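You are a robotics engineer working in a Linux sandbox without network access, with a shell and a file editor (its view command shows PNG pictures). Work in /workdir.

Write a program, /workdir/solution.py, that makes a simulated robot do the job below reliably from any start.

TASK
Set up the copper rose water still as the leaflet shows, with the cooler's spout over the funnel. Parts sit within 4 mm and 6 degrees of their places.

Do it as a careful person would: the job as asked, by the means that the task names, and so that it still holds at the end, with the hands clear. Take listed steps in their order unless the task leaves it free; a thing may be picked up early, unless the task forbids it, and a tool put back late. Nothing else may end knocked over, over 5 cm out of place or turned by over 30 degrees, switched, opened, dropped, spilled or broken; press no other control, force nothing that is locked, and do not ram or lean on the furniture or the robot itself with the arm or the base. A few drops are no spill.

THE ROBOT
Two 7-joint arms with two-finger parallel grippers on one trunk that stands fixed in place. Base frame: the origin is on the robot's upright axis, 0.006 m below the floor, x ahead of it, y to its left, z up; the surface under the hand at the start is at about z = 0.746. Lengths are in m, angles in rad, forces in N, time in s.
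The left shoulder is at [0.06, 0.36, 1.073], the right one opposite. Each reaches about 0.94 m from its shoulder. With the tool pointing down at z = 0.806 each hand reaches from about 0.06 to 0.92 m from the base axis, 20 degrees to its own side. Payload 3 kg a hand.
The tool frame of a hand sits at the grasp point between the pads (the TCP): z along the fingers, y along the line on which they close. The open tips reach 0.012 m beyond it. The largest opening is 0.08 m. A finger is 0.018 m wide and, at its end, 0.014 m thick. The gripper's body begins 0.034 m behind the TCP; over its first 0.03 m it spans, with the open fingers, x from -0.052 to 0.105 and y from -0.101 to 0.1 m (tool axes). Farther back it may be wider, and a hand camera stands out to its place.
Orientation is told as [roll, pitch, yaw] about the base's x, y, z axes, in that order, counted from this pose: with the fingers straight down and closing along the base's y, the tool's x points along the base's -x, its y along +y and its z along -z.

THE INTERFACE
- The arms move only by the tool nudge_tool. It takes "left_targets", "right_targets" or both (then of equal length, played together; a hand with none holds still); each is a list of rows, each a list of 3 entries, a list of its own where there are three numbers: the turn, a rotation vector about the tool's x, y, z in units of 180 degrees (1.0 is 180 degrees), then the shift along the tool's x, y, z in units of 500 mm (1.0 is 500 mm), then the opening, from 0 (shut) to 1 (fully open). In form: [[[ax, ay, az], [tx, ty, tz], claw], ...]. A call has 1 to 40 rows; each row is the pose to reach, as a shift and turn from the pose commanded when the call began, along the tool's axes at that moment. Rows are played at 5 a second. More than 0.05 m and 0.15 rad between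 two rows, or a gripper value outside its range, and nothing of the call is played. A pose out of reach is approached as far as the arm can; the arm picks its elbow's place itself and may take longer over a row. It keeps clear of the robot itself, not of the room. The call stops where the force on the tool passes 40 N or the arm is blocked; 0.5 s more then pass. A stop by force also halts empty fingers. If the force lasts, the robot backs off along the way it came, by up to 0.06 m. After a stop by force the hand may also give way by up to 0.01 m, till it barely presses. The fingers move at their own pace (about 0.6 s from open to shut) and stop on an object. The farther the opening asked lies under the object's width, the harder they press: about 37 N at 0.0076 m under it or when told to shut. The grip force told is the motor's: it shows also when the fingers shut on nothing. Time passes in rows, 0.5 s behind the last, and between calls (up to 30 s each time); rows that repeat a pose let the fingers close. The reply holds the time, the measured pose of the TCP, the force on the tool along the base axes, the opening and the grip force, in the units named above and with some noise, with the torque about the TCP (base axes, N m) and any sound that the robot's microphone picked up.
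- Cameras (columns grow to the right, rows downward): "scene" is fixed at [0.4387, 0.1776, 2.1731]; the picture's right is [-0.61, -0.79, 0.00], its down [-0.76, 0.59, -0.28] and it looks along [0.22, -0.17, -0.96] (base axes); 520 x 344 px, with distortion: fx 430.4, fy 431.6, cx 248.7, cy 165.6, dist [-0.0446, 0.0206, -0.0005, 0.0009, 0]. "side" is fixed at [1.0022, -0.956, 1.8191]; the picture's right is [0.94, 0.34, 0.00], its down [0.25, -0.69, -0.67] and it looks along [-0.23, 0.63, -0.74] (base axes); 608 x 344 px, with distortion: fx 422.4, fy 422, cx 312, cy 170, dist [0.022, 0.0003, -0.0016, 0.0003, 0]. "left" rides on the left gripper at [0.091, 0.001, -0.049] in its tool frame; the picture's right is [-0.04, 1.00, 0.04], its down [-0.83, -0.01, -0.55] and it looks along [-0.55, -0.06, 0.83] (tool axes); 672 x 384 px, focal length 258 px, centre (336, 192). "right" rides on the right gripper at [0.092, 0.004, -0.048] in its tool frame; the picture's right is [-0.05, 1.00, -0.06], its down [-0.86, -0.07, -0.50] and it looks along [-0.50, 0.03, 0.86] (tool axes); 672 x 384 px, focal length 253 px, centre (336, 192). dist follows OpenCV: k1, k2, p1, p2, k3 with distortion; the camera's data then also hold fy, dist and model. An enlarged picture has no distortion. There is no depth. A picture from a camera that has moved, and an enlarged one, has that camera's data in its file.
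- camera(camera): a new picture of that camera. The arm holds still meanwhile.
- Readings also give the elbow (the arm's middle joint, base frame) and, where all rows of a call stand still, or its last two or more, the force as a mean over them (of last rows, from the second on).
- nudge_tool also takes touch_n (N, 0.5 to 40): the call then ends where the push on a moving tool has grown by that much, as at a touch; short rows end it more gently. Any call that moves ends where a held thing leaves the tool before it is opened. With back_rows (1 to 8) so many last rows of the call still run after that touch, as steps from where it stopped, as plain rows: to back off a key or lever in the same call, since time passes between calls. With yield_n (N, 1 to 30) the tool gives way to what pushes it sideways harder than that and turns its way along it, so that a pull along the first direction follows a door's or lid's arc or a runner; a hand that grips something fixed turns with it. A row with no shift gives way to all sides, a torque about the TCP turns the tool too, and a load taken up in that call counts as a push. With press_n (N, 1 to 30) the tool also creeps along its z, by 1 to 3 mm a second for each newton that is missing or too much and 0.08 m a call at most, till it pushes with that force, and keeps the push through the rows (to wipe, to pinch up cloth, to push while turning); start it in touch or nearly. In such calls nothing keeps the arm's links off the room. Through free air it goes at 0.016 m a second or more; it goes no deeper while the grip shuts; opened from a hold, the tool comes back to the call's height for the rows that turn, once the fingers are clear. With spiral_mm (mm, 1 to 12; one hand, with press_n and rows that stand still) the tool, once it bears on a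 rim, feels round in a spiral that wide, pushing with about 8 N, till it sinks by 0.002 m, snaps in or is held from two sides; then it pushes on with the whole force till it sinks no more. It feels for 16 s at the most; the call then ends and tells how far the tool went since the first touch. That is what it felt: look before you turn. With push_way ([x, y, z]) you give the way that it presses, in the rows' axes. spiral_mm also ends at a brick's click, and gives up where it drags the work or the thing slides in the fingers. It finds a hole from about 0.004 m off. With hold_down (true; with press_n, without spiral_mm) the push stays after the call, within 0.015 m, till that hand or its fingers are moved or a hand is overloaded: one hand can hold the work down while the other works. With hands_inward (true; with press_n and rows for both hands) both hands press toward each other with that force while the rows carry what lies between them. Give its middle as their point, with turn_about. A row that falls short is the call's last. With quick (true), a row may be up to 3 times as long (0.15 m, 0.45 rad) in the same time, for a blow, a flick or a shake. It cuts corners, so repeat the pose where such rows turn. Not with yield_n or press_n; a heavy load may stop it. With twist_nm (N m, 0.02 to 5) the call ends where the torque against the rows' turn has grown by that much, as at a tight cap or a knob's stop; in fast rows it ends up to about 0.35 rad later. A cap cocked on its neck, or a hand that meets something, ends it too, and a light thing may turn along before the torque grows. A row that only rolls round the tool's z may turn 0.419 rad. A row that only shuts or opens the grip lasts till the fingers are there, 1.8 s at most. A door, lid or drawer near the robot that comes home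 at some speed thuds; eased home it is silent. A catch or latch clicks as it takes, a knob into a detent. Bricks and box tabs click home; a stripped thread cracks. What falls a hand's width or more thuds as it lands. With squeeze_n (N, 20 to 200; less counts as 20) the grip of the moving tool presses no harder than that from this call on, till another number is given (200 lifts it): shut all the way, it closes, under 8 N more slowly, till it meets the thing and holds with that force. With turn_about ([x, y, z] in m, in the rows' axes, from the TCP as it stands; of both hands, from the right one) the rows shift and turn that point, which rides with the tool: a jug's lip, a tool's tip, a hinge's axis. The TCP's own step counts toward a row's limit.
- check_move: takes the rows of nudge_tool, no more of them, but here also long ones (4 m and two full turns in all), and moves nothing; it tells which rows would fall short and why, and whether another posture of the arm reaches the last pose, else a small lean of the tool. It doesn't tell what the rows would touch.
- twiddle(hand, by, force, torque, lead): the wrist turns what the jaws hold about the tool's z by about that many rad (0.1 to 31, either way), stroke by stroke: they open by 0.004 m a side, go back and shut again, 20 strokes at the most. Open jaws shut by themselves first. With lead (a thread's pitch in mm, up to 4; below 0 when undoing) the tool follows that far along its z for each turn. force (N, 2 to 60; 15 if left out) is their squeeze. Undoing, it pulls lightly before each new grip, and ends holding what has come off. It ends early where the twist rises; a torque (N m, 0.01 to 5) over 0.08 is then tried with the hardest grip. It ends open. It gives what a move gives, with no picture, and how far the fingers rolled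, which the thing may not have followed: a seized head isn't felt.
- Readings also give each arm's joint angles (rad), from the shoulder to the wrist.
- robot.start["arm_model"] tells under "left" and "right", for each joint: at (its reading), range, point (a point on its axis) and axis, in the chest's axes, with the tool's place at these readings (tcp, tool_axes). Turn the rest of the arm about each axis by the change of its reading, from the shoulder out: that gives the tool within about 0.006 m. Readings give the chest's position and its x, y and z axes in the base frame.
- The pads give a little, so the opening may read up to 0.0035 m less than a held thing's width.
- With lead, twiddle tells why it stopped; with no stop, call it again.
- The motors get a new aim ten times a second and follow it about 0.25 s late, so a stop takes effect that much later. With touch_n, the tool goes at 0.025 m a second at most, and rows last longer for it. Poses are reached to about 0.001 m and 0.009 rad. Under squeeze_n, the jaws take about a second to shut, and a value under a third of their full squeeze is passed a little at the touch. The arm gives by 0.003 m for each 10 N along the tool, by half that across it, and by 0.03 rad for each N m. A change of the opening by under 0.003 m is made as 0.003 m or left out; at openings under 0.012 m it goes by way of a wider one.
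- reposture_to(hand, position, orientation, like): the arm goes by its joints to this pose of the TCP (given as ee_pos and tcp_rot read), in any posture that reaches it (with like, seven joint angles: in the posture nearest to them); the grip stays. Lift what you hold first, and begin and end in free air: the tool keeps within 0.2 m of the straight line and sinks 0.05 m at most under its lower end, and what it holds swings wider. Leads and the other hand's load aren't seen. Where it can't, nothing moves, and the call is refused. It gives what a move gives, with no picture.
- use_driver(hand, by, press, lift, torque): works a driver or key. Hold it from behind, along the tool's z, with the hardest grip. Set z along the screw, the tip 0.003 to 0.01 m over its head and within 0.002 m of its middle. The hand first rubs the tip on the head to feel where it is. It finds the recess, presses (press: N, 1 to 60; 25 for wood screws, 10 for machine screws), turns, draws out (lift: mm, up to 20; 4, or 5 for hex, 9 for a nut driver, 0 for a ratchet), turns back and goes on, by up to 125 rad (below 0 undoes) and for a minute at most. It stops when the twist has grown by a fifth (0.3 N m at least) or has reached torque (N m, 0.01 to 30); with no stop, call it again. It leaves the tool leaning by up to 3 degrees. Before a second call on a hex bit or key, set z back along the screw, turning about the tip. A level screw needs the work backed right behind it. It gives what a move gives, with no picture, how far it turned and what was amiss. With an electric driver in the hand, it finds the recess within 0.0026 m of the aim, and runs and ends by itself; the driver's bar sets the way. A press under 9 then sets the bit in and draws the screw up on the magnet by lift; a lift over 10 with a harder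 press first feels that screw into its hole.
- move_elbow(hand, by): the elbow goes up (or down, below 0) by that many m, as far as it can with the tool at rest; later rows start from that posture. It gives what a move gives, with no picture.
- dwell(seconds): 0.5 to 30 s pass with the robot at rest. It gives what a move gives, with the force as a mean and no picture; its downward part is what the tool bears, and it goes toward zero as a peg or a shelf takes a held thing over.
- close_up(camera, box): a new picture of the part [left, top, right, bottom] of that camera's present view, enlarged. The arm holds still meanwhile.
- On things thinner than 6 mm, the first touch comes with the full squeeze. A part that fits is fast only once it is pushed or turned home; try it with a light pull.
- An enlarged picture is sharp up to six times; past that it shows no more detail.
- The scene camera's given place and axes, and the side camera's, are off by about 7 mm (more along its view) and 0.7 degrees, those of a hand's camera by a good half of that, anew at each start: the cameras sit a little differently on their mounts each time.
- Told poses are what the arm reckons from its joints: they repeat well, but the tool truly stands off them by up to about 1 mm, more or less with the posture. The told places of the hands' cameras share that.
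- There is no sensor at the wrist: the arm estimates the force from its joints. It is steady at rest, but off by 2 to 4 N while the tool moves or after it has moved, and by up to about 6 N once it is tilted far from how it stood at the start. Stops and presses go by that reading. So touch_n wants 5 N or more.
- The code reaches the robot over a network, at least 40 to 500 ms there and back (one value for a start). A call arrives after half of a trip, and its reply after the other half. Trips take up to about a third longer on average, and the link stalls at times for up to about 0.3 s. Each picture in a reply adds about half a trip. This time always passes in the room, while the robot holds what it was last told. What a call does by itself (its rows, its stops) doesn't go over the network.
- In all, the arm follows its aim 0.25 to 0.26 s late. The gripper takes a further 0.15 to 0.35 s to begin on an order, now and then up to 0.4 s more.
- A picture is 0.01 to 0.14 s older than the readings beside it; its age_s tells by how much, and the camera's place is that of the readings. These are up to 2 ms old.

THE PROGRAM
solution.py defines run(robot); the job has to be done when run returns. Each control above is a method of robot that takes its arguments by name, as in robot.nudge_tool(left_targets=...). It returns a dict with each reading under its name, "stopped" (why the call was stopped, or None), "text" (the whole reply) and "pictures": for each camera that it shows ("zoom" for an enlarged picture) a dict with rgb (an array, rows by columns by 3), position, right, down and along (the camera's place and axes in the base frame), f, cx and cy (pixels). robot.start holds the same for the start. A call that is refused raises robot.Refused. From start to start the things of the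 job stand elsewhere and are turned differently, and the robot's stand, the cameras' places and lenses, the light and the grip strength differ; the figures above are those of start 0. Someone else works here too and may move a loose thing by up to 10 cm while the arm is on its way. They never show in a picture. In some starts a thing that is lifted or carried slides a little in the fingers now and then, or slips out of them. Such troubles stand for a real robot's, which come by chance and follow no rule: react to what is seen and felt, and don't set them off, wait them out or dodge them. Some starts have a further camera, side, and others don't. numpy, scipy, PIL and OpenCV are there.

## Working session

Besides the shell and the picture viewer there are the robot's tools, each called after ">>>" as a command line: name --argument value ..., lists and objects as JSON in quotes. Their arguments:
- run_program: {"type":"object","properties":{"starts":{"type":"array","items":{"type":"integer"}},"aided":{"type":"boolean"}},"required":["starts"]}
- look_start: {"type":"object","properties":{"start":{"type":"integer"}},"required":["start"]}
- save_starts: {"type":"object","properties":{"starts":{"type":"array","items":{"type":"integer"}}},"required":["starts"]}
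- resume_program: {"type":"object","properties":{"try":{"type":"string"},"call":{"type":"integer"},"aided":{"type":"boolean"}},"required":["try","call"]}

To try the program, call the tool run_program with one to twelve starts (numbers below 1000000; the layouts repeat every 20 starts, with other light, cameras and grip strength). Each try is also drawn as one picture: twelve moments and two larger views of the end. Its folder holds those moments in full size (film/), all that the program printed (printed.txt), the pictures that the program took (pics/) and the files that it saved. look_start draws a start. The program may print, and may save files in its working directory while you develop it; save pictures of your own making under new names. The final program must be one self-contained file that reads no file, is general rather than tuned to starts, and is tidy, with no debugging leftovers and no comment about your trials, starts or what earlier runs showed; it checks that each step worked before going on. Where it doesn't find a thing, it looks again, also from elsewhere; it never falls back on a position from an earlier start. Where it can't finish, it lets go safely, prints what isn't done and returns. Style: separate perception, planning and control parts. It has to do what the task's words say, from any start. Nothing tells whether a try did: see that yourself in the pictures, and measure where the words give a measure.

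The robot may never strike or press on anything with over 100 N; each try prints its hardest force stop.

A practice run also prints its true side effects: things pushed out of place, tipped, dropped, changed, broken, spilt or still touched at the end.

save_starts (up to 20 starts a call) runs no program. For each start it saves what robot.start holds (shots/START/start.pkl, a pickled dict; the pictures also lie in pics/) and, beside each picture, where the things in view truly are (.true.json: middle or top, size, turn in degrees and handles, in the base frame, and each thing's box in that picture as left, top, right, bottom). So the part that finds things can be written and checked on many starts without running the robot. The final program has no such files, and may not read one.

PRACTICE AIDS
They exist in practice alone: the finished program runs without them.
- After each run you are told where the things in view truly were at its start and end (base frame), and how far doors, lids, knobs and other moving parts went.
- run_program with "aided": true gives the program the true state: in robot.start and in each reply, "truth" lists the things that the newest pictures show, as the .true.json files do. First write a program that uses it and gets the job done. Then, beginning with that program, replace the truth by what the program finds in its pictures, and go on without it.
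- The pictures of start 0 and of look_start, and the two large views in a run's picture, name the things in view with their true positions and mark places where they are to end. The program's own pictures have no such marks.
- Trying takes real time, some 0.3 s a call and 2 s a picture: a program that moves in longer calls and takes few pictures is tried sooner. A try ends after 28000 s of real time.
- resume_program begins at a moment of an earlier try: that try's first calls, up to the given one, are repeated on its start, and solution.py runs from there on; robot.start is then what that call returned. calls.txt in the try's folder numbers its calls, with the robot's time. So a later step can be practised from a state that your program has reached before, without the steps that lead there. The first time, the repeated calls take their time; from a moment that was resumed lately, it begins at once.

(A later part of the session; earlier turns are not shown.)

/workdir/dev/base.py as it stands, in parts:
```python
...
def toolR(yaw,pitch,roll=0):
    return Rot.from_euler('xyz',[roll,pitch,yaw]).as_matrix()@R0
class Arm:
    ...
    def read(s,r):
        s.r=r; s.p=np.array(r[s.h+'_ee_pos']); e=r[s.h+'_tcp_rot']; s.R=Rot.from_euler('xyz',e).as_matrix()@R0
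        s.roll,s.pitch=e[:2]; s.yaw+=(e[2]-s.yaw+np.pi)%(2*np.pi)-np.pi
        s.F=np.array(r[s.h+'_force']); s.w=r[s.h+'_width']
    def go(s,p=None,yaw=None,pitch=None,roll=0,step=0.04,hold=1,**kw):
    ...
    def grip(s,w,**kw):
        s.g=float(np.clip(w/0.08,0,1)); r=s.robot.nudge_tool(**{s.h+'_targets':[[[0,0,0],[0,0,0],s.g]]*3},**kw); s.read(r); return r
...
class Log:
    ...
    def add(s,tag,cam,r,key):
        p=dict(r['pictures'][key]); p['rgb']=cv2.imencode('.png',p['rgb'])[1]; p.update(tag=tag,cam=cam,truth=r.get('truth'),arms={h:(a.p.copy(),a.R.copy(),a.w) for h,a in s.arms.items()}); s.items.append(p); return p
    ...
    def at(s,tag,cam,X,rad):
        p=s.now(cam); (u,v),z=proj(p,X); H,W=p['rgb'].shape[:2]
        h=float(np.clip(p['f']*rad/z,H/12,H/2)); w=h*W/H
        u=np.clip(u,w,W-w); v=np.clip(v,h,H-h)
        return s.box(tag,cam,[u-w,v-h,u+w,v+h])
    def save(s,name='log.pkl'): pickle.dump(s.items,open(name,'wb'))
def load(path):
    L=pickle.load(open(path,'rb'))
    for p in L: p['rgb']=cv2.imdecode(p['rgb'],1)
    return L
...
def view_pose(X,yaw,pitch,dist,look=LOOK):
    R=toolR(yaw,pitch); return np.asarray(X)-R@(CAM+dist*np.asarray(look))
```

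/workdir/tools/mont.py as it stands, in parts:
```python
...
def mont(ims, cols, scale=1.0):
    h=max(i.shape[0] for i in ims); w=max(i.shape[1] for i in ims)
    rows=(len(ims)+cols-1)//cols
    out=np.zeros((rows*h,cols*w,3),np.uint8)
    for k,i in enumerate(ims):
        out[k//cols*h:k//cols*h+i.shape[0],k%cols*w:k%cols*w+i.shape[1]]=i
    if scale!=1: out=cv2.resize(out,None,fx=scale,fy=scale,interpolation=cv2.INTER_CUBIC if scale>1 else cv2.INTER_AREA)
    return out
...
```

>>> run_program --starts '[0]' --aided true

```text
start 0: the program ran to its end; ended at 95 s after 74 calls; force stops 0; side effects: none; picture: runs/004_start0/film.png
truly, at the start (base frame, m): spirit burner middle [0.76, 0.174, 0.765], turned -102.0 degrees; tripod leg middle [0.642, -0.464, 0.795], turned 47.0 degrees; tripod leg middle [0.637, -0.421, 0.795], turned 1.0 degrees; tripod leg middle [0.632, -0.378, 0.795], turned 81.0 degrees; tripod ring middle [0.849, 0.186, 0.751], turned -103.0 degrees; copper boiler middle [0.648, 0.309, 0.781], turned -113.0 degrees; sieve plate middle [0.615, 0.015, 0.781], turned -78.0 degrees; copper column middle [0.735, -0.446, 0.776], turned -85.0 degrees; petal sieve middle [0.722, -0.515, 0.772], turned -88.0 degrees; copper dome middle [0.861, 0.352, 0.777], turned -122.0 degrees; wooden pillar middle [0.883, -0.361, 0.812], turned 39.0 degrees; blue phial middle [0.63, -0.048, 0.776], turned -104.0 degrees; small funnel middle [0.881, -0.428, 0.774], turned -59.0 degrees; copper cooler middle [0.726, -0.342, 0.782], turned -85.0 degrees; cooling coil middle [0.745, 0.322, 0.787], turned -112.0 degrees; swan neck pipe middle [0.68, 0.136, 0.798], turned 83.0 degrees
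truly, at the end (base frame, m): spirit burner middle [0.76, 0.174, 0.765], turned -102.0 degrees; tripod leg middle [0.642, -0.464, 0.795], turned 47.0 degrees; tripod leg middle [0.637, -0.421, 0.795], turned 1.0 degrees; tripod leg middle [0.632, -0.378, 0.795], turned 81.0 degrees; tripod ring middle [0.849, 0.186, 0.751], turned -103.0 degrees; copper boiler middle [0.648, 0.309, 0.781], turned -113.0 degrees; sieve plate middle [0.615, 0.015, 0.781], turned -78.0 degrees; copper column middle [0.735, -0.446, 0.776], turned -85.0 degrees; petal sieve middle [0.722, -0.515, 0.772], turned -88.0 degrees; copper dome middle [0.861, 0.352, 0.777], turned -122.0 degrees; wooden pillar middle [0.883, -0.361, 0.812], turned 39.0 degrees; blue phial middle [0.63, -0.048, 0.776], turned -104.0 degrees; small funnel middle [0.881, -0.428, 0.774], turned -59.0 degrees; copper cooler middle [0.726, -0.342, 0.782], turned -85.0 degrees; cooling coil middle [0.745, 0.322, 0.787], turned -112.0 degrees; swan neck pipe middle [0.68, 0.136, 0.798], turned 83.0 degrees
SHORT left [ 0.7408 -0.0584  0.9556] [ 0.79917355 -0.05974435  0.97715453 -0.3         0.3         0.        ]
SHORT left [ 0.7745 -0.0011  0.9666] [ 0.80189797  0.00497228  0.9672     -1.6         0.          0.        ]
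SHORT left [ 0.7742 -0.0015  0.967 ] [ 0.79876503 -0.10227607  0.97299777 -1.6         0.5         0.        ]
SHORT left [ 0.7723 -0.0024  0.9664] [ 0.77182045 -0.09153893  0.97299777 -2.3         0.5         0.        ]
SHORT left [ 0.7712 -0.0024  0.9665] [ 0.73670768 -0.06263401  0.9677113  -3.1         0.6         0.        ]
SHORT left [ 0.7699 -0.0508  0.9575] [ 0.75471406 -0.10662815  0.9672      0.8         0.          0.        ]
SHORT left [ 0.7694 -0.0516  0.9572] [ 0.78261258 -0.12263128  0.9672      1.3         0.          0.        ]
SHORT right [ 0.768  -0.0621  0.966 ] [ 0.79917355 -0.06025565  0.97715453  0.3         0.3         0.        ]
SHORT right [ 0.7996 -0.0887  0.9695] [ 0.79876503 -0.01772393  0.97299777  1.6         0.5         0.        ]
SHORT right [ 0.7751 -0.001   0.9666] [ 0.78261258  0.00263128  0.9672     -1.3         0.          0.        ]
```

```bash
cd /workdir; cat > tools/show.py <<'E'
import sys; sys.path[:0]=['/workdir/dev','/workdir/tools']
from base import *; from mont import mont
L=[p for p in load(sys.argv[1]+'/log.pkl') if p['tag'] in sys.argv[2].split(',')]
cv2.imwrite('/workdir/pics/m.png',mont([p['rgb'][...,::-1] for p in L],int(sys.argv[3]),float(sys.argv[4])))
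E
python tools/show.py runs/004_start0 hand,fingers 3 0.85
```

```text
(no output)
```

View /workdir/pics/m.png

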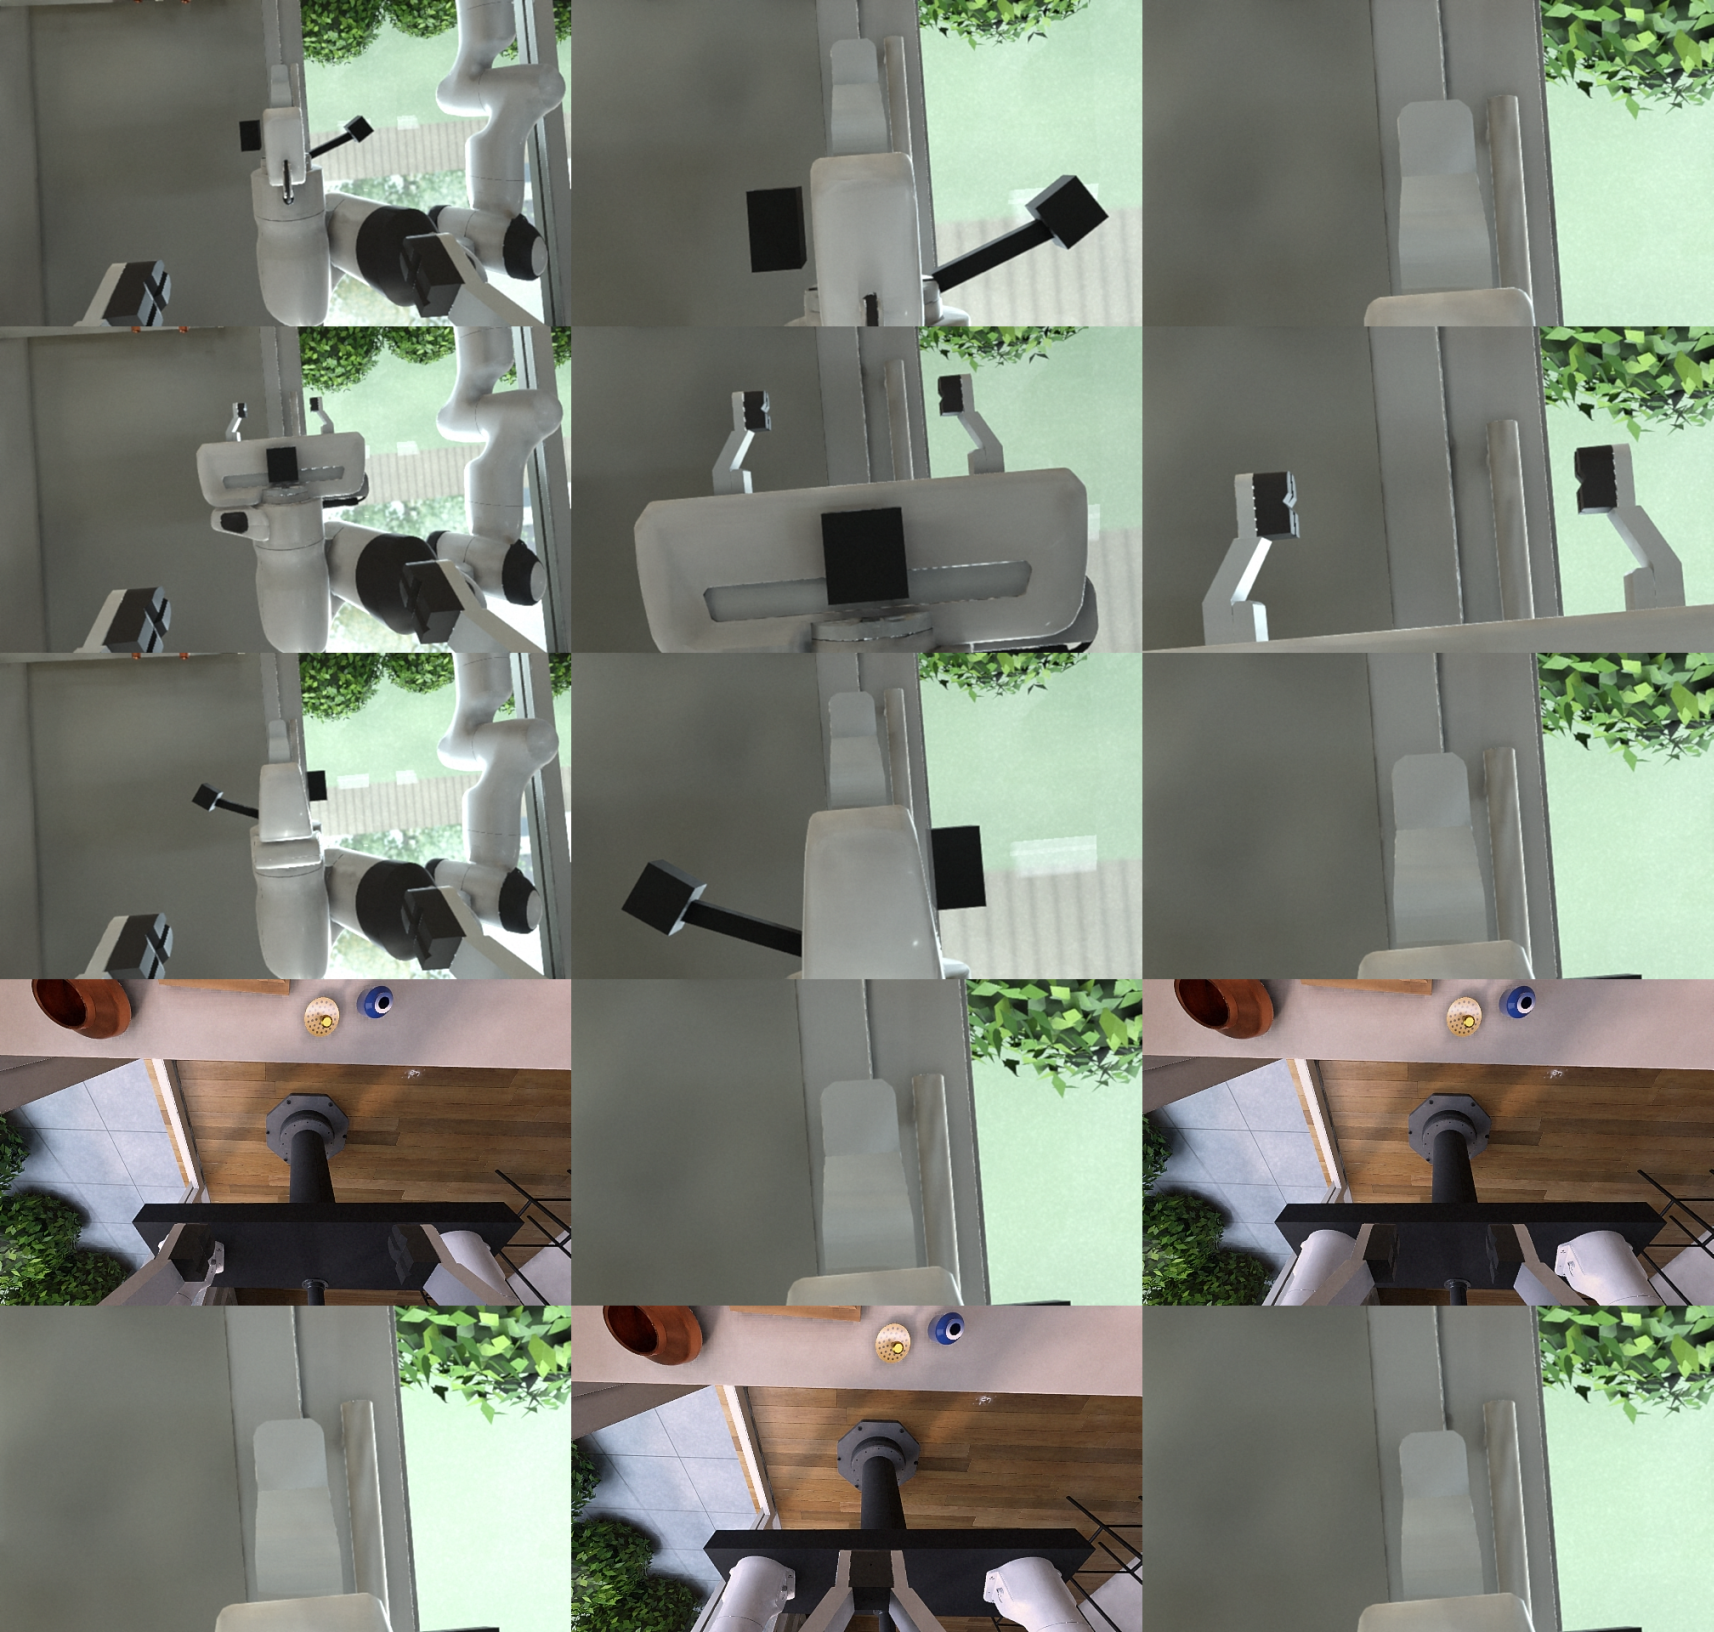

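```bash
cd /workdir; cat > dev/calib.py <<'E'
import sys; sys.path[:0]=['/workdir/dev','/workdir/tools']
from base import *
from scipy.optimize import least_squares
import itertools
def camR(p):
    M=np.stack([p['right'],p['down'],p['along']],1); u,_,vt=np.linalg.svd(M); return u@vt
def match(P,maxn=60):
    sift=cv2.SIFT_create(2500,contrastThreshold=0.015); F=[]
    for p in P:
        k,d=sift.detectAndCompute(cv2.cvtColor(p['rgb'],cv2.COLOR_RGB2GRAY),None)
        uv=np.array([q.pt for q in k])+0.25
        F.append((np.c_[(uv-[p['cx'],p['cy']])/p['f'],np.ones(len(uv))],d))
    I,J,A,B=[],[],[],[]
    for i,j in itertools.combinations(range(len(P)),2):
        b=P[j]['position']-P[i]['position']
        if np.linalg.norm(b)<0.03: continue
        m=[a for a,c in cv2.BFMatcher().knnMatch(F[i][1],F[j][1],k=2) if a.distance<0.7*c.distance]
        if len(m)<6: continue
        a=F[i][0][[x.queryIdx for x in m]]; c=F[j][0][[x.trainIdx for x in m]]
        n=np.cross(a@camR(P[i]).T,c@camR(P[j]).T); ok=np.flatnonzero(np.abs(n@b)/np.linalg.norm(n,axis=1)<0.012)
        if len(ok)<6: continue
        ok=np.random.default_rng(0).permutation(ok)[:maxn]
        I+=[i]*len(ok); J+=[j]*len(ok); A+=list(a[ok]); B+=list(c[ok])
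    return map(np.array,(I,J,A,B))
def calib(P,focal=False):
    I,J,A,B=match(P); C=np.array([p['position'] for p in P]); R=np.array([camR(p) for p in P])
    def res(x):
        Rn=R@Rot.from_rotvec(x[3:6]).as_matrix(); Cn=C+R@x[:3]; k=np.array([1,1,1+(x[6] if focal else 0)])
        n=np.cross(np.einsum('nij,nj->ni',Rn[I],A*k),np.einsum('nij,nj->ni',Rn[J],B*k))
        return np.r_[np.einsum('ni,ni->n',n,Cn[J]-Cn[I])/np.linalg.norm(n,axis=1)*1e3,x[:3]/0.004*0.1,x[3:]/0.007*0.1]
    x=np.zeros(7)
    for fs in(3,1,0.3,0.15): o=least_squares(res,x,loss='cauchy',f_scale=fs,x_scale=0.005); x=o.x
    r=res(x)[:-7]; sd=np.sqrt(np.diag(np.linalg.inv(o.jac.T@o.jac)))*0.15
    print(len(r),'med',np.median(np.abs(r)).round(3),(x*1e3).round(2),(sd*1e3).round(2))
    return x
def fix(p,x):
    R=camR(p); p['C']=p['position']+R@x[:3]; p['R']=R@Rot.from_rotvec(x[3:6]).as_matrix(); return p
if __name__=='__main__':
    L=load(sys.argv[1]+'/log.pkl')
    for h in('left','right'):
        P=[p for p in L if p['cam']==h and p['tag'] in sys.argv[2].split(',')]
        calib(P); calib(P,True)
E
python dev/calib.py runs/004_start0 cal; python tools/show.py runs/004_start0 cal 5 0.5
```

```text
974 med 0.602 [-0.2   1.17  1.63 -2.78 -0.76  9.13  0.  ] [ 0.17  0.19  0.41  0.43  0.48  0.55 10.5 ]
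974 med 0.571 [-0.66  0.58 -1.04 -4.38  0.63  7.78  9.81] [0.19 0.21 0.7  0.57 0.56 0.63 2.17]
2510 med 0.263 [-0.88 -2.6   8.25  3.75 -1.69  3.28  0.  ] [ 0.13  0.07  0.85  0.26  0.39  0.73 10.5 ]
2510 med 0.262 [-0.76 -2.42  8.33  4.44 -1.97  3.58 -2.95] [0.14 0.11 0.85 0.4  0.41 0.76 1.31]
```

View /workdir/pics/m.png

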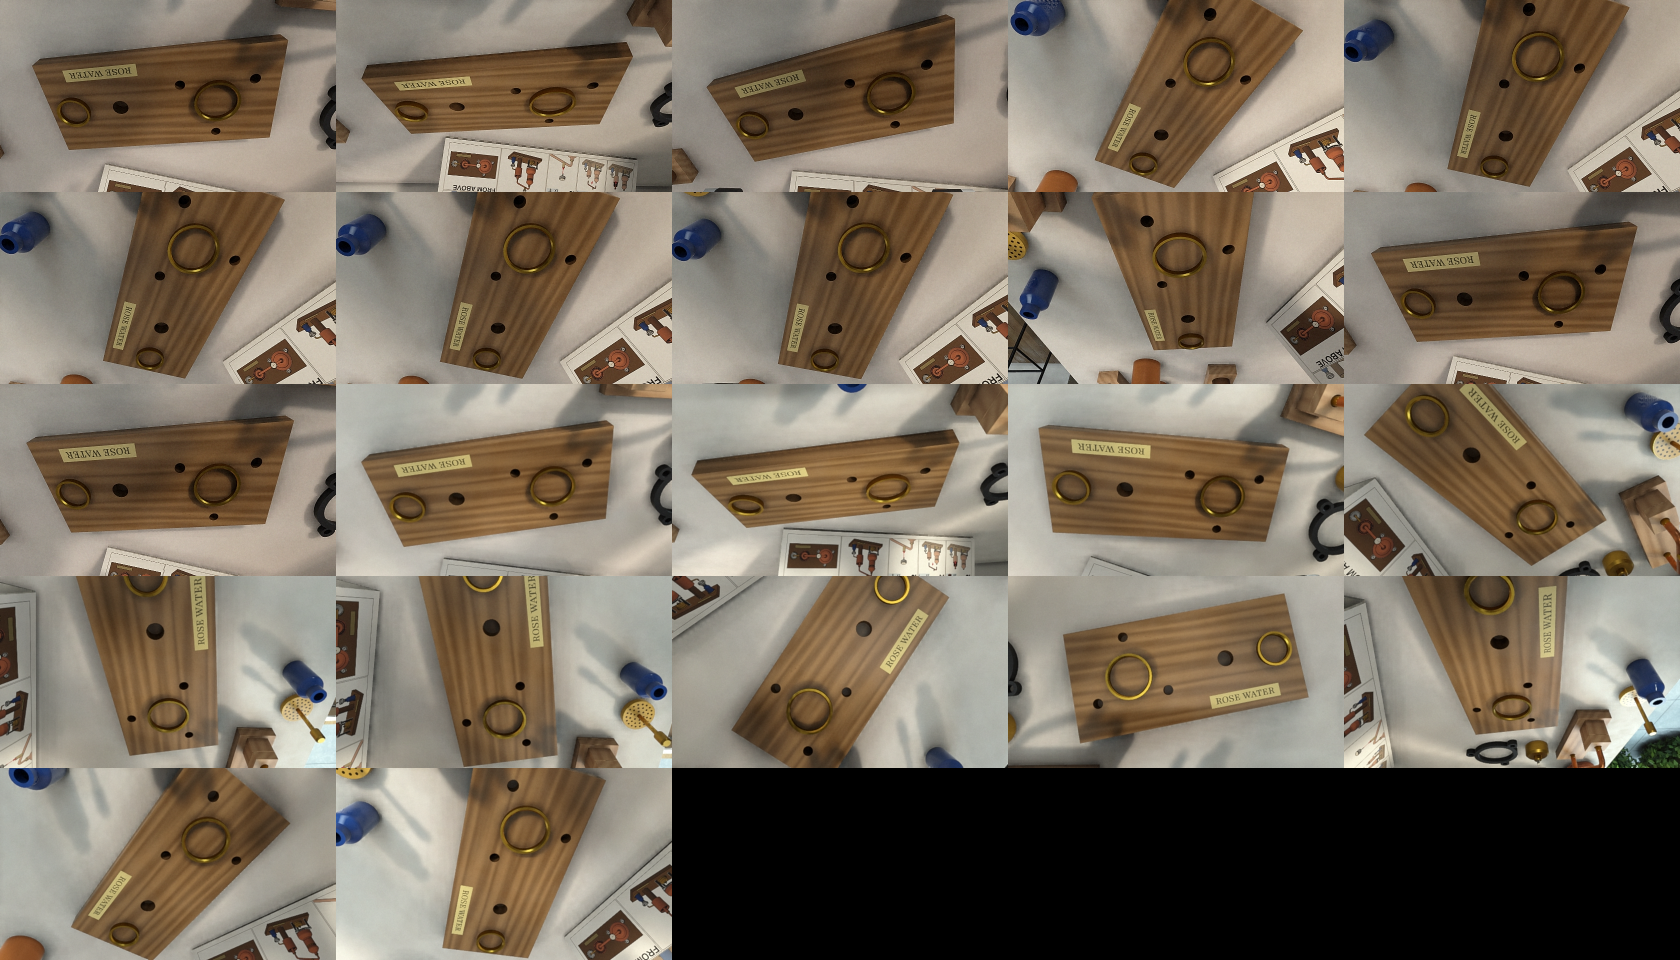

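```bash
cd /workdir; cat >> dev/base.py <<'E'
def hand_points(w):
    P=[]
    for y in np.linspace(-.092,.092,13):
        P+=[(x,y,-.046,.011) for x in(-.011,.011)]+[(x,y,-.085,.014) for x in(-.018,.018)]
    P+=[(-.041,y,z,.013) for y in(-.008,.008) for z in(-.06,-.08)]+[(.091,0,-.049,.018),(.07,0,-.065,.008),(.05,0,-.075,.008)]
    for s in(-1,1): P+=[(0,s*(w/2+.007),.003,.010),(0,s*(w/2+.010),-.012,.011),(0,s*(w/2+.017),-.027,.012)]
    return np.array(P)
def clear(p,R,w,obs):
    H=hand_points(w); X=p+H[:,:3]@R.T
    d=np.hypot(X[:,None,0]-obs[:,0],X[:,None,1]-obs[:,1])-obs[:,2]; h=X[:,None,2]-obs[:,3]
    return (np.hypot(np.maximum(d,0),np.maximum(h,0))+np.minimum(np.maximum(d,h),0)-H[:,3:]).min()
def reach(h,p,R):
    S=np.array([.06,.36 if h=='left' else -.36,1.073]); z=R[:,2]; d=p-.207*z-S; a=d@z; r=np.linalg.norm(d-a*z)
    return np.hypot(a,r-.088)
E
cat > solution.py <<'E'
import sys; sys.path.insert(0,'/workdir/dev')
from base import *
G={'spirit burner':(.02,.046),'tripod leg':(.068,.012),'copper boiler':(.069,.056),'sieve plate':(.064,.012),'copper column':(.05,.057),'petal sieve':(.048,.012),'copper dome':(.058,.016),'wooden pillar':(.096,.038),'blue phial':(.036,.033),'small funnel':(.033,.036),'copper cooler':(.06,.059),'cooling coil':(.074,.016),'swan neck pipe':(.085,.013),'thermometer':(.03,.028)}
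def run(robot):
    A={h:Arm(robot,h) for h in('left','right')}; L=Log(robot,A); l,r=A['left'],A['right']
    T=robot.start['truth']; N={t['name']:t for t in T}
    c=2*np.array(N['small funnel']['centre'])-N['wooden pillar']['centre']
    T=T+[dict(name='thermometer',centre=[c[0],c[1]+.002,.77],size=[.03,.03,.03],yaw=0,foot_top_z=[.75,.785])]
    for t in T:
        u=np.array([np.cos(np.radians(t['yaw'])),np.sin(np.radians(t['yaw']))]); t['xy']=np.array(t['centre'][:2]); t['u']=u
        if t['name']=='copper cooler': t['xy']-=u*.0175
        t['obs']=[(*t['xy'],t['size'][1]/2,t['foot_top_z'][1])]
        if t['name']=='swan neck pipe': t['obs']=[(*(t['xy']+u*k),.01,t['foot_top_z'][1]) for k in np.linspace(-.06,.06,9)]; t['xy']-=u*.024
    done=set()
    l.go([0.5,0.3,1.05]); r.go([0.5,-0.3,1.05])
    for t in sorted(T,key=lambda t:-t['centre'][1]):
        n=t['name']
        if n in done: continue
        done.add(n)
        a,b,sg=(l,r,1) if t['centre'][1]>-.1 else (r,l,-1)
        X=np.array([.52,sg*.12,1.0]); b.go(view_pose(X,sg*np.pi/2,-1.02,0.33),sg*np.pi/2,-1.02)
        c=np.array(t['centre']); rad=max(t['size'])*.62
        for yaw,pitch in((0,-.25),(-sg*1.5,0),(-sg*3,.5)):
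            p=view_pose(c,yaw,pitch,.27)
            while reach(a.h,p,toolR(yaw,pitch))>.7: p[0]-=.01
            a.go(p,yaw,pitch,hold=3); L.at('on '+n,a.h,c,rad)
        a.go([.62,sg*.25,1.0],-sg*1.5,0)
        if n not in G: continue
        gz,w=G[n]; p=np.r_[t['xy'],t['foot_top_z'][0]+gz]; op=min(.08,w+.018)
        obs=np.array([o for q in T if q is not t for o in q['obs']]+[(.8,0,2,.746)])
        yaws=-sg*np.radians(np.arange(-60,190,10))
        if n=='swan neck pipe': yaws=[np.radians(t['yaw']-180)]
        best=max(((min(clear(p,toolR(y,q),op,obs),.012)-.01*abs(q)-.0005*abs(y+sg*1.5),y,q) for y in yaws for q in np.radians([0,10,-10,20,-20,30]) if reach(a.h,p,toolR(y,q))<.708))
        _,yaw,pitch=best; print(n,np.round(best,3),end=' ')
        if best[0]<-0.003: continue
        a.g=op/.08; a.go([*p[:2],1.0],yaw,pitch); a.go(p+[0,0,.03]); a.go(p,touch_n=8,step=.005); a.grip(0); p=a.p.copy(); print(a.w)
        a.go([*p[:2],1.0],step=.02,hold=3); off=toolR(yaw,pitch).T@(c-p)
        L.at('own '+n,a.h,a.p+a.R@off,rad)
        R=toolR(-sg*np.pi/2,pitch)
        a.go(X-R@off,-sg*np.pi/2,pitch,hold=3); L.at('side '+n,b.h,X,rad)
        R=toolR(-sg*np.pi/2,pitch-.9)
        a.go(X-R@off,-sg*np.pi/2,pitch-.9,hold=3); L.at('under '+n,b.h,X,rad)
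        R=toolR(0,pitch)
        a.go(X-R@off,0,pitch,hold=3); L.at('side2 '+n,b.h,X,rad)
        a.go([*p[:2],1.0],yaw,pitch); a.go(p+[0,0,.03]); a.go(p,touch_n=8,step=.005); a.grip(op); a.go([*p[:2],1.0]); a.g=1
        a.go([.55,sg*.3,1.03],0,0)
        L.save()
E
```

```text
(no output)
```

>>> run_program --starts '[0]' --aided true

```text
start 0: the program ran to its end; ended at 769 s after 376 calls; force stops 1, the hardest at 55 N; side effects: none; picture: runs/005_start0/film.png
truly, at the start (base frame, m): spirit burner middle [0.76, 0.174, 0.765], turned -102.0 degrees; tripod leg middle [0.642, -0.464, 0.795], turned 47.0 degrees; tripod leg middle [0.637, -0.421, 0.795], turned 1.0 degrees; tripod leg middle [0.632, -0.378, 0.795], turned 81.0 degrees; tripod ring middle [0.849, 0.186, 0.751], turned -103.0 degrees; copper boiler middle [0.648, 0.309, 0.781], turned -113.0 degrees; sieve plate middle [0.615, 0.015, 0.781], turned -78.0 degrees; copper column middle [0.735, -0.446, 0.776], turned -85.0 degrees; petal sieve middle [0.722, -0.515, 0.772], turned -88.0 degrees; copper dome middle [0.861, 0.352, 0.777], turned -122.0 degrees; wooden pillar middle [0.883, -0.361, 0.812], turned 39.0 degrees; blue phial middle [0.63, -0.048, 0.776], turned -104.0 degrees; small funnel middle [0.881, -0.428, 0.774], turned -59.0 degrees; copper cooler middle [0.726, -0.342, 0.782], turned -85.0 degrees; cooling coil middle [0.745, 0.322, 0.787], turned -112.0 degrees; swan neck pipe middle [0.68, 0.136, 0.798], turned 83.0 degrees
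truly, at the end (base frame, m): spirit burner middle [0.76, 0.174, 0.765], turned -103.0 degrees; tripod leg middle [0.642, -0.464, 0.795], turned 47.0 degrees; tripod leg middle [0.637, -0.421, 0.795], turned 1.0 degrees; tripod leg middle [0.632, -0.378, 0.795], turned 81.0 degrees; tripod ring middle [0.849, 0.186, 0.751], turned -103.0 degrees; copper boiler middle [0.648, 0.309, 0.781], turned -112.0 degrees; sieve plate middle [0.616, 0.015, 0.781], turned -77.0 degrees; copper column middle [0.735, -0.446, 0.776], turned -85.0 degrees; petal sieve middle [0.722, -0.514, 0.772], turned -88.0 degrees; copper dome middle [0.862, 0.352, 0.777], turned -122.0 degrees; wooden pillar middle [0.883, -0.363, 0.812], turned 38.0 degrees; blue phial middle [0.63, -0.047, 0.776], turned -103.0 degrees; small funnel middle [0.879, -0.429, 0.774], turned -58.0 degrees; copper cooler middle [0.726, -0.341, 0.782], turned -85.0 degrees; cooling coil middle [0.746, 0.323, 0.787], turned -111.0 degrees; swan neck pipe middle [0.68, 0.135, 0.798], turned 83.0 degrees
copper dome [ 0.01  -1.92   0.175] 0.0182
cooling coil [ 0.012 -1.571  0.   ] 0.019
copper boiler [ 0.012 -1.571  0.   ] 0.0563
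spirit burner [ 0.006 -2.618  0.   ] 0.0449
swan neck pipe [ 0.012 -1.693  0.   ] 0.0132
sieve plate [ 0.012 -1.571  0.   ] 0.0115
STOP left stopped in row 12 (left hand): the force on the tool passed its limit at 55 N (the readings are from after the stop) (hand on the other arm); the commanded pose is now the measured one
SHORT left [0.626  0.2504 1.003 ] [ 0.62  0.25  1.   -1.5   0.    0.  ]
blue phial [ 0.012 -1.92   0.   ] 0.0315
STOP left stopped in row 7 (left hand): the arm was blocked; the commanded pose is now the measured one
SHORT left [ 0.6303 -0.0473  0.9347] [ 0.6298 -0.0481  0.8121 -1.915   0.      0.    ]
SHORT left [ 0.6295 -0.0478  0.9283] [ 6.29977419e-01 -4.78161290e-02  8.36248387e-01 -1.91500000e+00
 -5.00000000e-03  1.41935484e-03]
STOP left stopped in row 11 (left hand): the arm was blocked; the commanded pose is now the measured one
SHORT right [ 0.6215 -0.3385  0.9411] [ 0.63321212 -0.342       0.94571336  0.         -0.25        0.        ]
copper cooler [0.012 1.571 0.   ] 0.0592
STOP left stopped in row 2 (left hand): the arm was blocked; the commanded pose is now the measured one
wooden pillar [ 0.01   0.524 -0.175] 0.0379
STOP left stopped in row 2 (left hand): the arm was blocked; the commanded pose is now the measured one
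tripod leg [0.012 1.396 0.   ] 0.0115
STOP left stopped in row 2 (left hand): the arm was blocked; the commanded pose is now the measured one
small funnel [ 0.008  0.873 -0.349] 0.035
STOP left stopped in row 2 (left hand): the arm was blocked; the commanded pose is now the measured one
copper column [0.012 0.873 0.   ] 0.0566
STOP left stopped in row 2 (left hand): the arm was blocked (forearm on something outside); the commanded pose is now the measured one
thermometer [0.008 2.269 0.349] STOP right stopped in row 8 (right hand): the force on the tool changed by as much as was asked; the commanded pose now lies on the row's line, as far along as the tool got
0.0275
STOP left stopped in row 2 (left hand): the arm was blocked; the commanded pose is now the measured one
petal sieve [0.012 1.571 0.   ] 0.0114
```

```bash
cd /workdir; cat > tools/show.py <<'E'
import sys,re; sys.path[:0]=['/workdir/dev','/workdir/tools']
from base import *; from mont import mont
L=[p for p in load(sys.argv[1]+'/log.pkl') if re.search(sys.argv[2],p['tag'])]
crop=(lambda i:i[::-1,::-1][:,120:552]) if len(sys.argv)>5 else (lambda i:i)
cv2.imwrite('/workdir/pics/m.png',mont([crop(p['rgb'])[...,::-1] for p in L],int(sys.argv[3]),float(sys.argv[4])))
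E
python tools/show.py runs/005_start0 '^(side|under|own) .*(dome|coil|boiler|burner|pipe|plate|phial)' 6 0.75 c
```

```text
(no output)
```

View /workdir/pics/m.png

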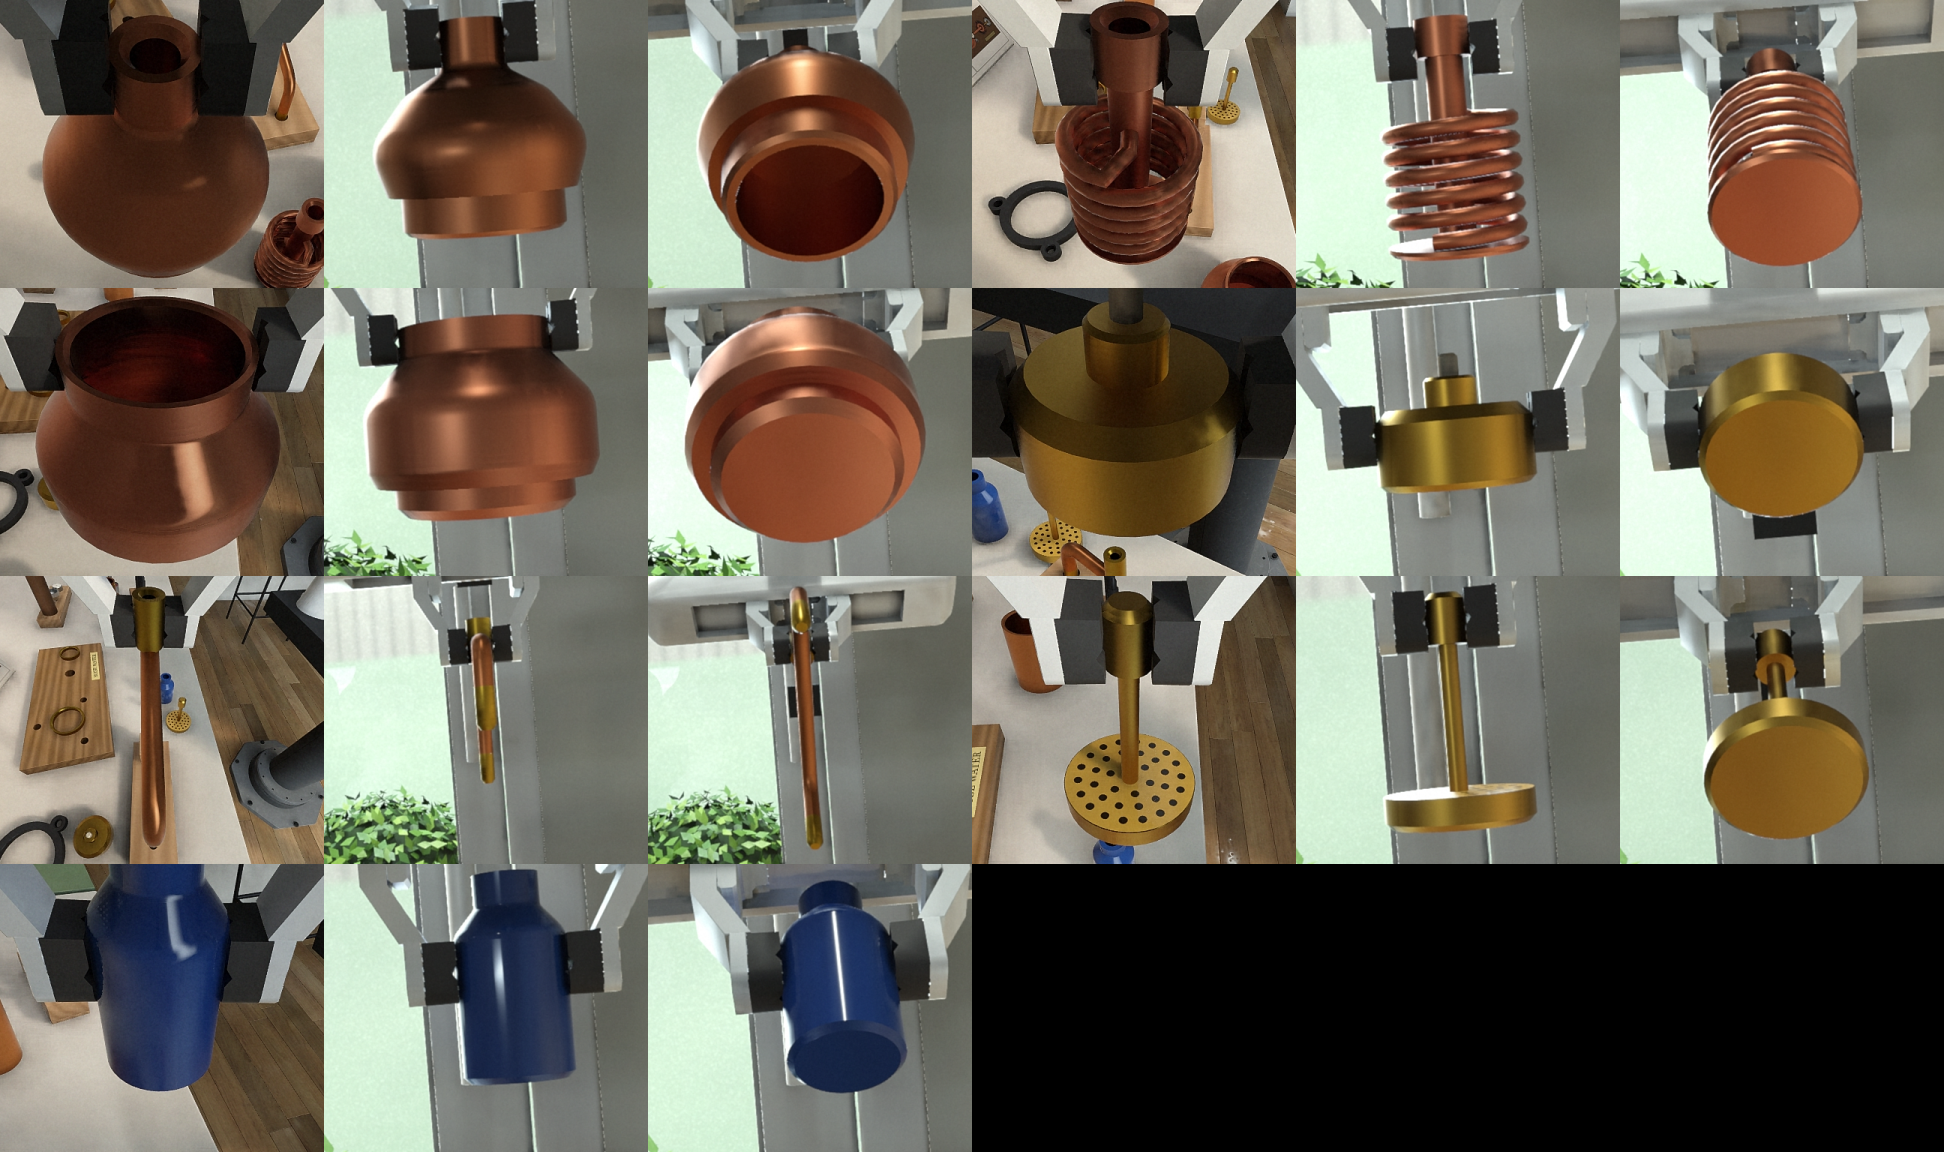

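View /workdir/runs/005_start0/film.png

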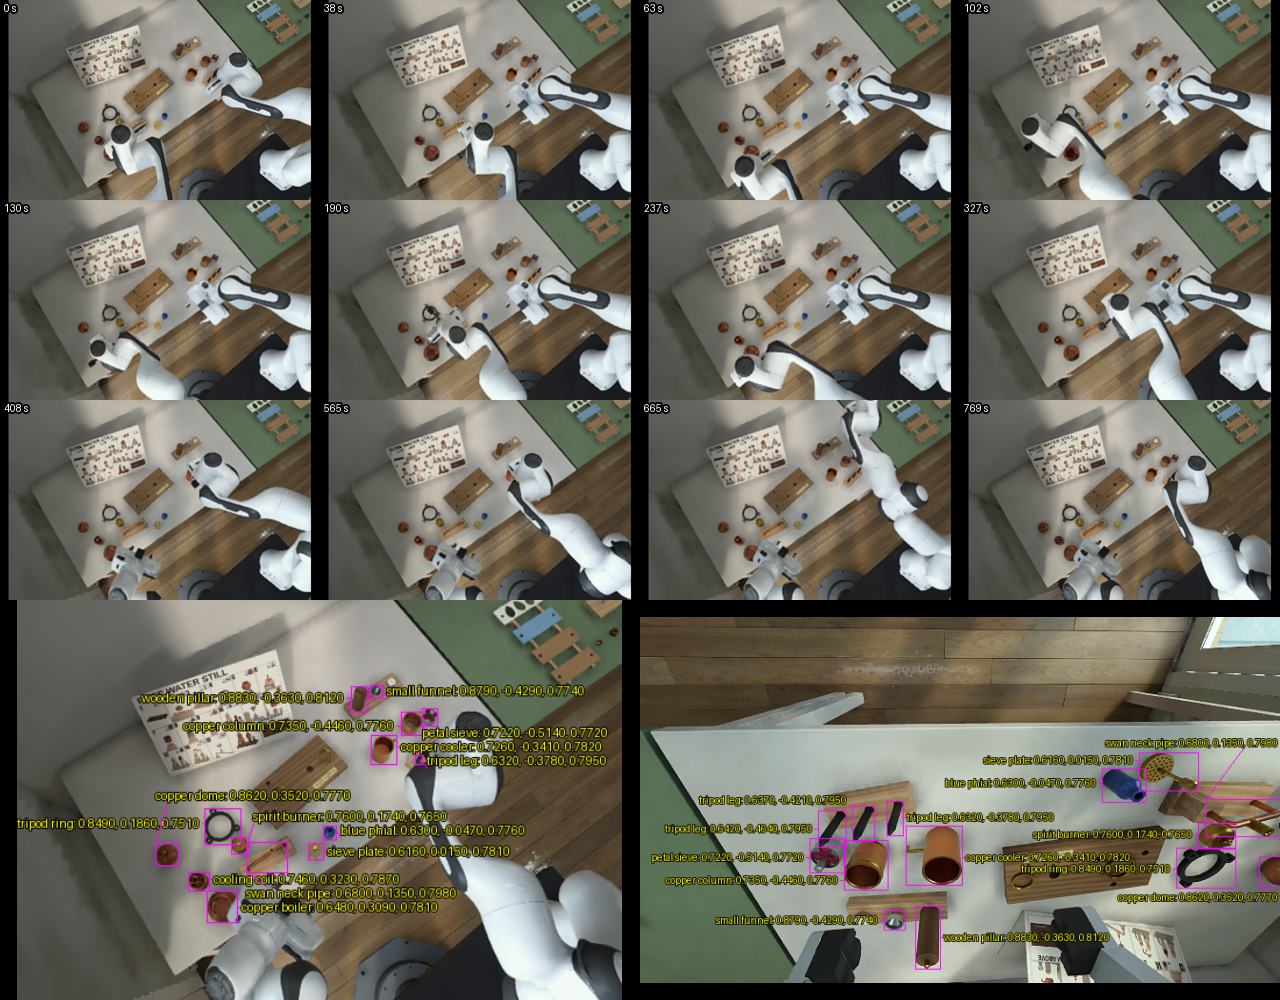

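```bash
cd /workdir; cat >> dev/base.py <<'E'
def swivel(a):
    S=np.array([.06,.36 if a.h=='left' else -.36,1.073]); z=a.R[:,2]; d=a.p-.207*z-S; d/=np.linalg.norm(d)
    e=np.array(a.r[a.h+'_elbow'])-S; side=np.cross([0,0,1],d); side/=np.linalg.norm(side)
    return round(float(np.degrees(np.arctan2(e@side,e@np.cross(d,side)))))
_go=Arm.go
def go(s,*a,**k):
    r=_go(s,*a,**k)
    open('moves.txt','a').write(f"{s.h} {s.p} yaw {s.yaw:.2f} pitch {s.pitch:.2f} sw {swivel(s)} el {r[s.h+'_elbow']} q {r[s.h+'_joint angles']} F {s.F}\n"); return r
Arm.go=go
E
python - <<'E'
s=open('solution.py').read()
s=s.replace("done=set()","done={t['name'] for t in T if t['centre'][1]>-.1}")
s=s.replace("X=np.array([.52,sg*.12,1.0]); b.go(view_pose(X,sg*np.pi/2,-1.02,0.33),sg*np.pi/2,-1.02)","X=np.array([.76,-.15,1.06]); b.go(view_pose(X,-.75,-1.02,0.33),-.75,-1.02)")
s=s.replace("-sg*np.pi/2,pitch","np.pi-.75,pitch").replace("toolR(0,pitch)","toolR(np.pi/2-.75,pitch)").replace("a.go(X-R@off,0,pitch","a.go(X-R@off,np.pi/2-.75,pitch").replace("pitch-.9","pitch-.5").replace("[.76,-.15,1.06]","[.70,-.17,1.06]")
s=s.replace("c[0],c[1]+.002,.77","c[0],c[1]+.001,.77")
open('solution.py','w').write(s)
E
```

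```text
(no output)
```

>>> run_program --starts '[0]' --aided true

```text
start 0: the program ran to its end; ended at 363 s after 184 calls; force stops 0; side effects: none; picture: runs/006_start0/film.png
truly, at the start (base frame, m): spirit burner middle [0.76, 0.174, 0.765], turned -102.0 degrees; tripod leg middle [0.642, -0.464, 0.795], turned 47.0 degrees; tripod leg middle [0.637, -0.421, 0.795], turned 1.0 degrees; tripod leg middle [0.632, -0.378, 0.795], turned 81.0 degrees; tripod ring middle [0.849, 0.186, 0.751], turned -103.0 degrees; copper boiler middle [0.648, 0.309, 0.781], turned -113.0 degrees; sieve plate middle [0.615, 0.015, 0.781], turned -78.0 degrees; copper column middle [0.735, -0.446, 0.776], turned -85.0 degrees; petal sieve middle [0.722, -0.515, 0.772], turned -88.0 degrees; copper dome middle [0.861, 0.352, 0.777], turned -122.0 degrees; wooden pillar middle [0.883, -0.361, 0.812], turned 39.0 degrees; blue phial middle [0.63, -0.048, 0.776], turned -104.0 degrees; small funnel middle [0.881, -0.428, 0.774], turned -59.0 degrees; copper cooler middle [0.726, -0.342, 0.782], turned -85.0 degrees; cooling coil middle [0.745, 0.322, 0.787], turned -112.0 degrees; swan neck pipe middle [0.68, 0.136, 0.798], turned 83.0 degrees
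truly, at the end (base frame, m): spirit burner middle [0.76, 0.174, 0.765], turned -102.0 degrees; tripod leg middle [0.642, -0.464, 0.795], turned 47.0 degrees; tripod leg middle [0.637, -0.421, 0.795], turned 1.0 degrees; tripod leg middle [0.632, -0.378, 0.795], turned 81.0 degrees; tripod ring middle [0.849, 0.186, 0.751], turned -103.0 degrees; copper boiler middle [0.648, 0.309, 0.781], turned -113.0 degrees; sieve plate middle [0.615, 0.015, 0.781], turned -78.0 degrees; copper column middle [0.736, -0.446, 0.776], turned -86.0 degrees; petal sieve middle [0.722, -0.516, 0.772], turned -88.0 degrees; copper dome middle [0.861, 0.352, 0.777], turned -122.0 degrees; wooden pillar middle [0.882, -0.361, 0.812], turned 38.0 degrees; blue phial middle [0.63, -0.048, 0.776], turned -104.0 degrees; small funnel middle [0.88, -0.428, 0.774], turned -60.0 degrees; copper cooler middle [0.777, -0.36, 0.782], turned -85.0 degrees; cooling coil middle [0.745, 0.322, 0.787], turned -112.0 degrees; swan neck pipe middle [0.68, 0.136, 0.798], turned 83.0 degrees
copper cooler [0.012 1.571 0.   ] STOP right stopped in row 3 (right hand): the force on the tool changed by as much as was asked; the commanded pose now lies on the row's line, as far along as the tool got
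0.0
wooden pillar [ 0.01   0.524 -0.175] 0.0378
tripod leg [0.012 1.396 0.   ] 0.0115
small funnel [ 0.008  0.873 -0.349] 0.0351
copper column [0.012 0.873 0.   ] 0.0566
thermometer [0.008 2.269 0.349] 0.0275
SHORT right [ 0.8791 -0.4939  0.996 ] [ 0.8793 -0.4933  1.      2.274   0.349   0.    ]
petal sieve [0.012 1.571 0.   ] 0.0114
```

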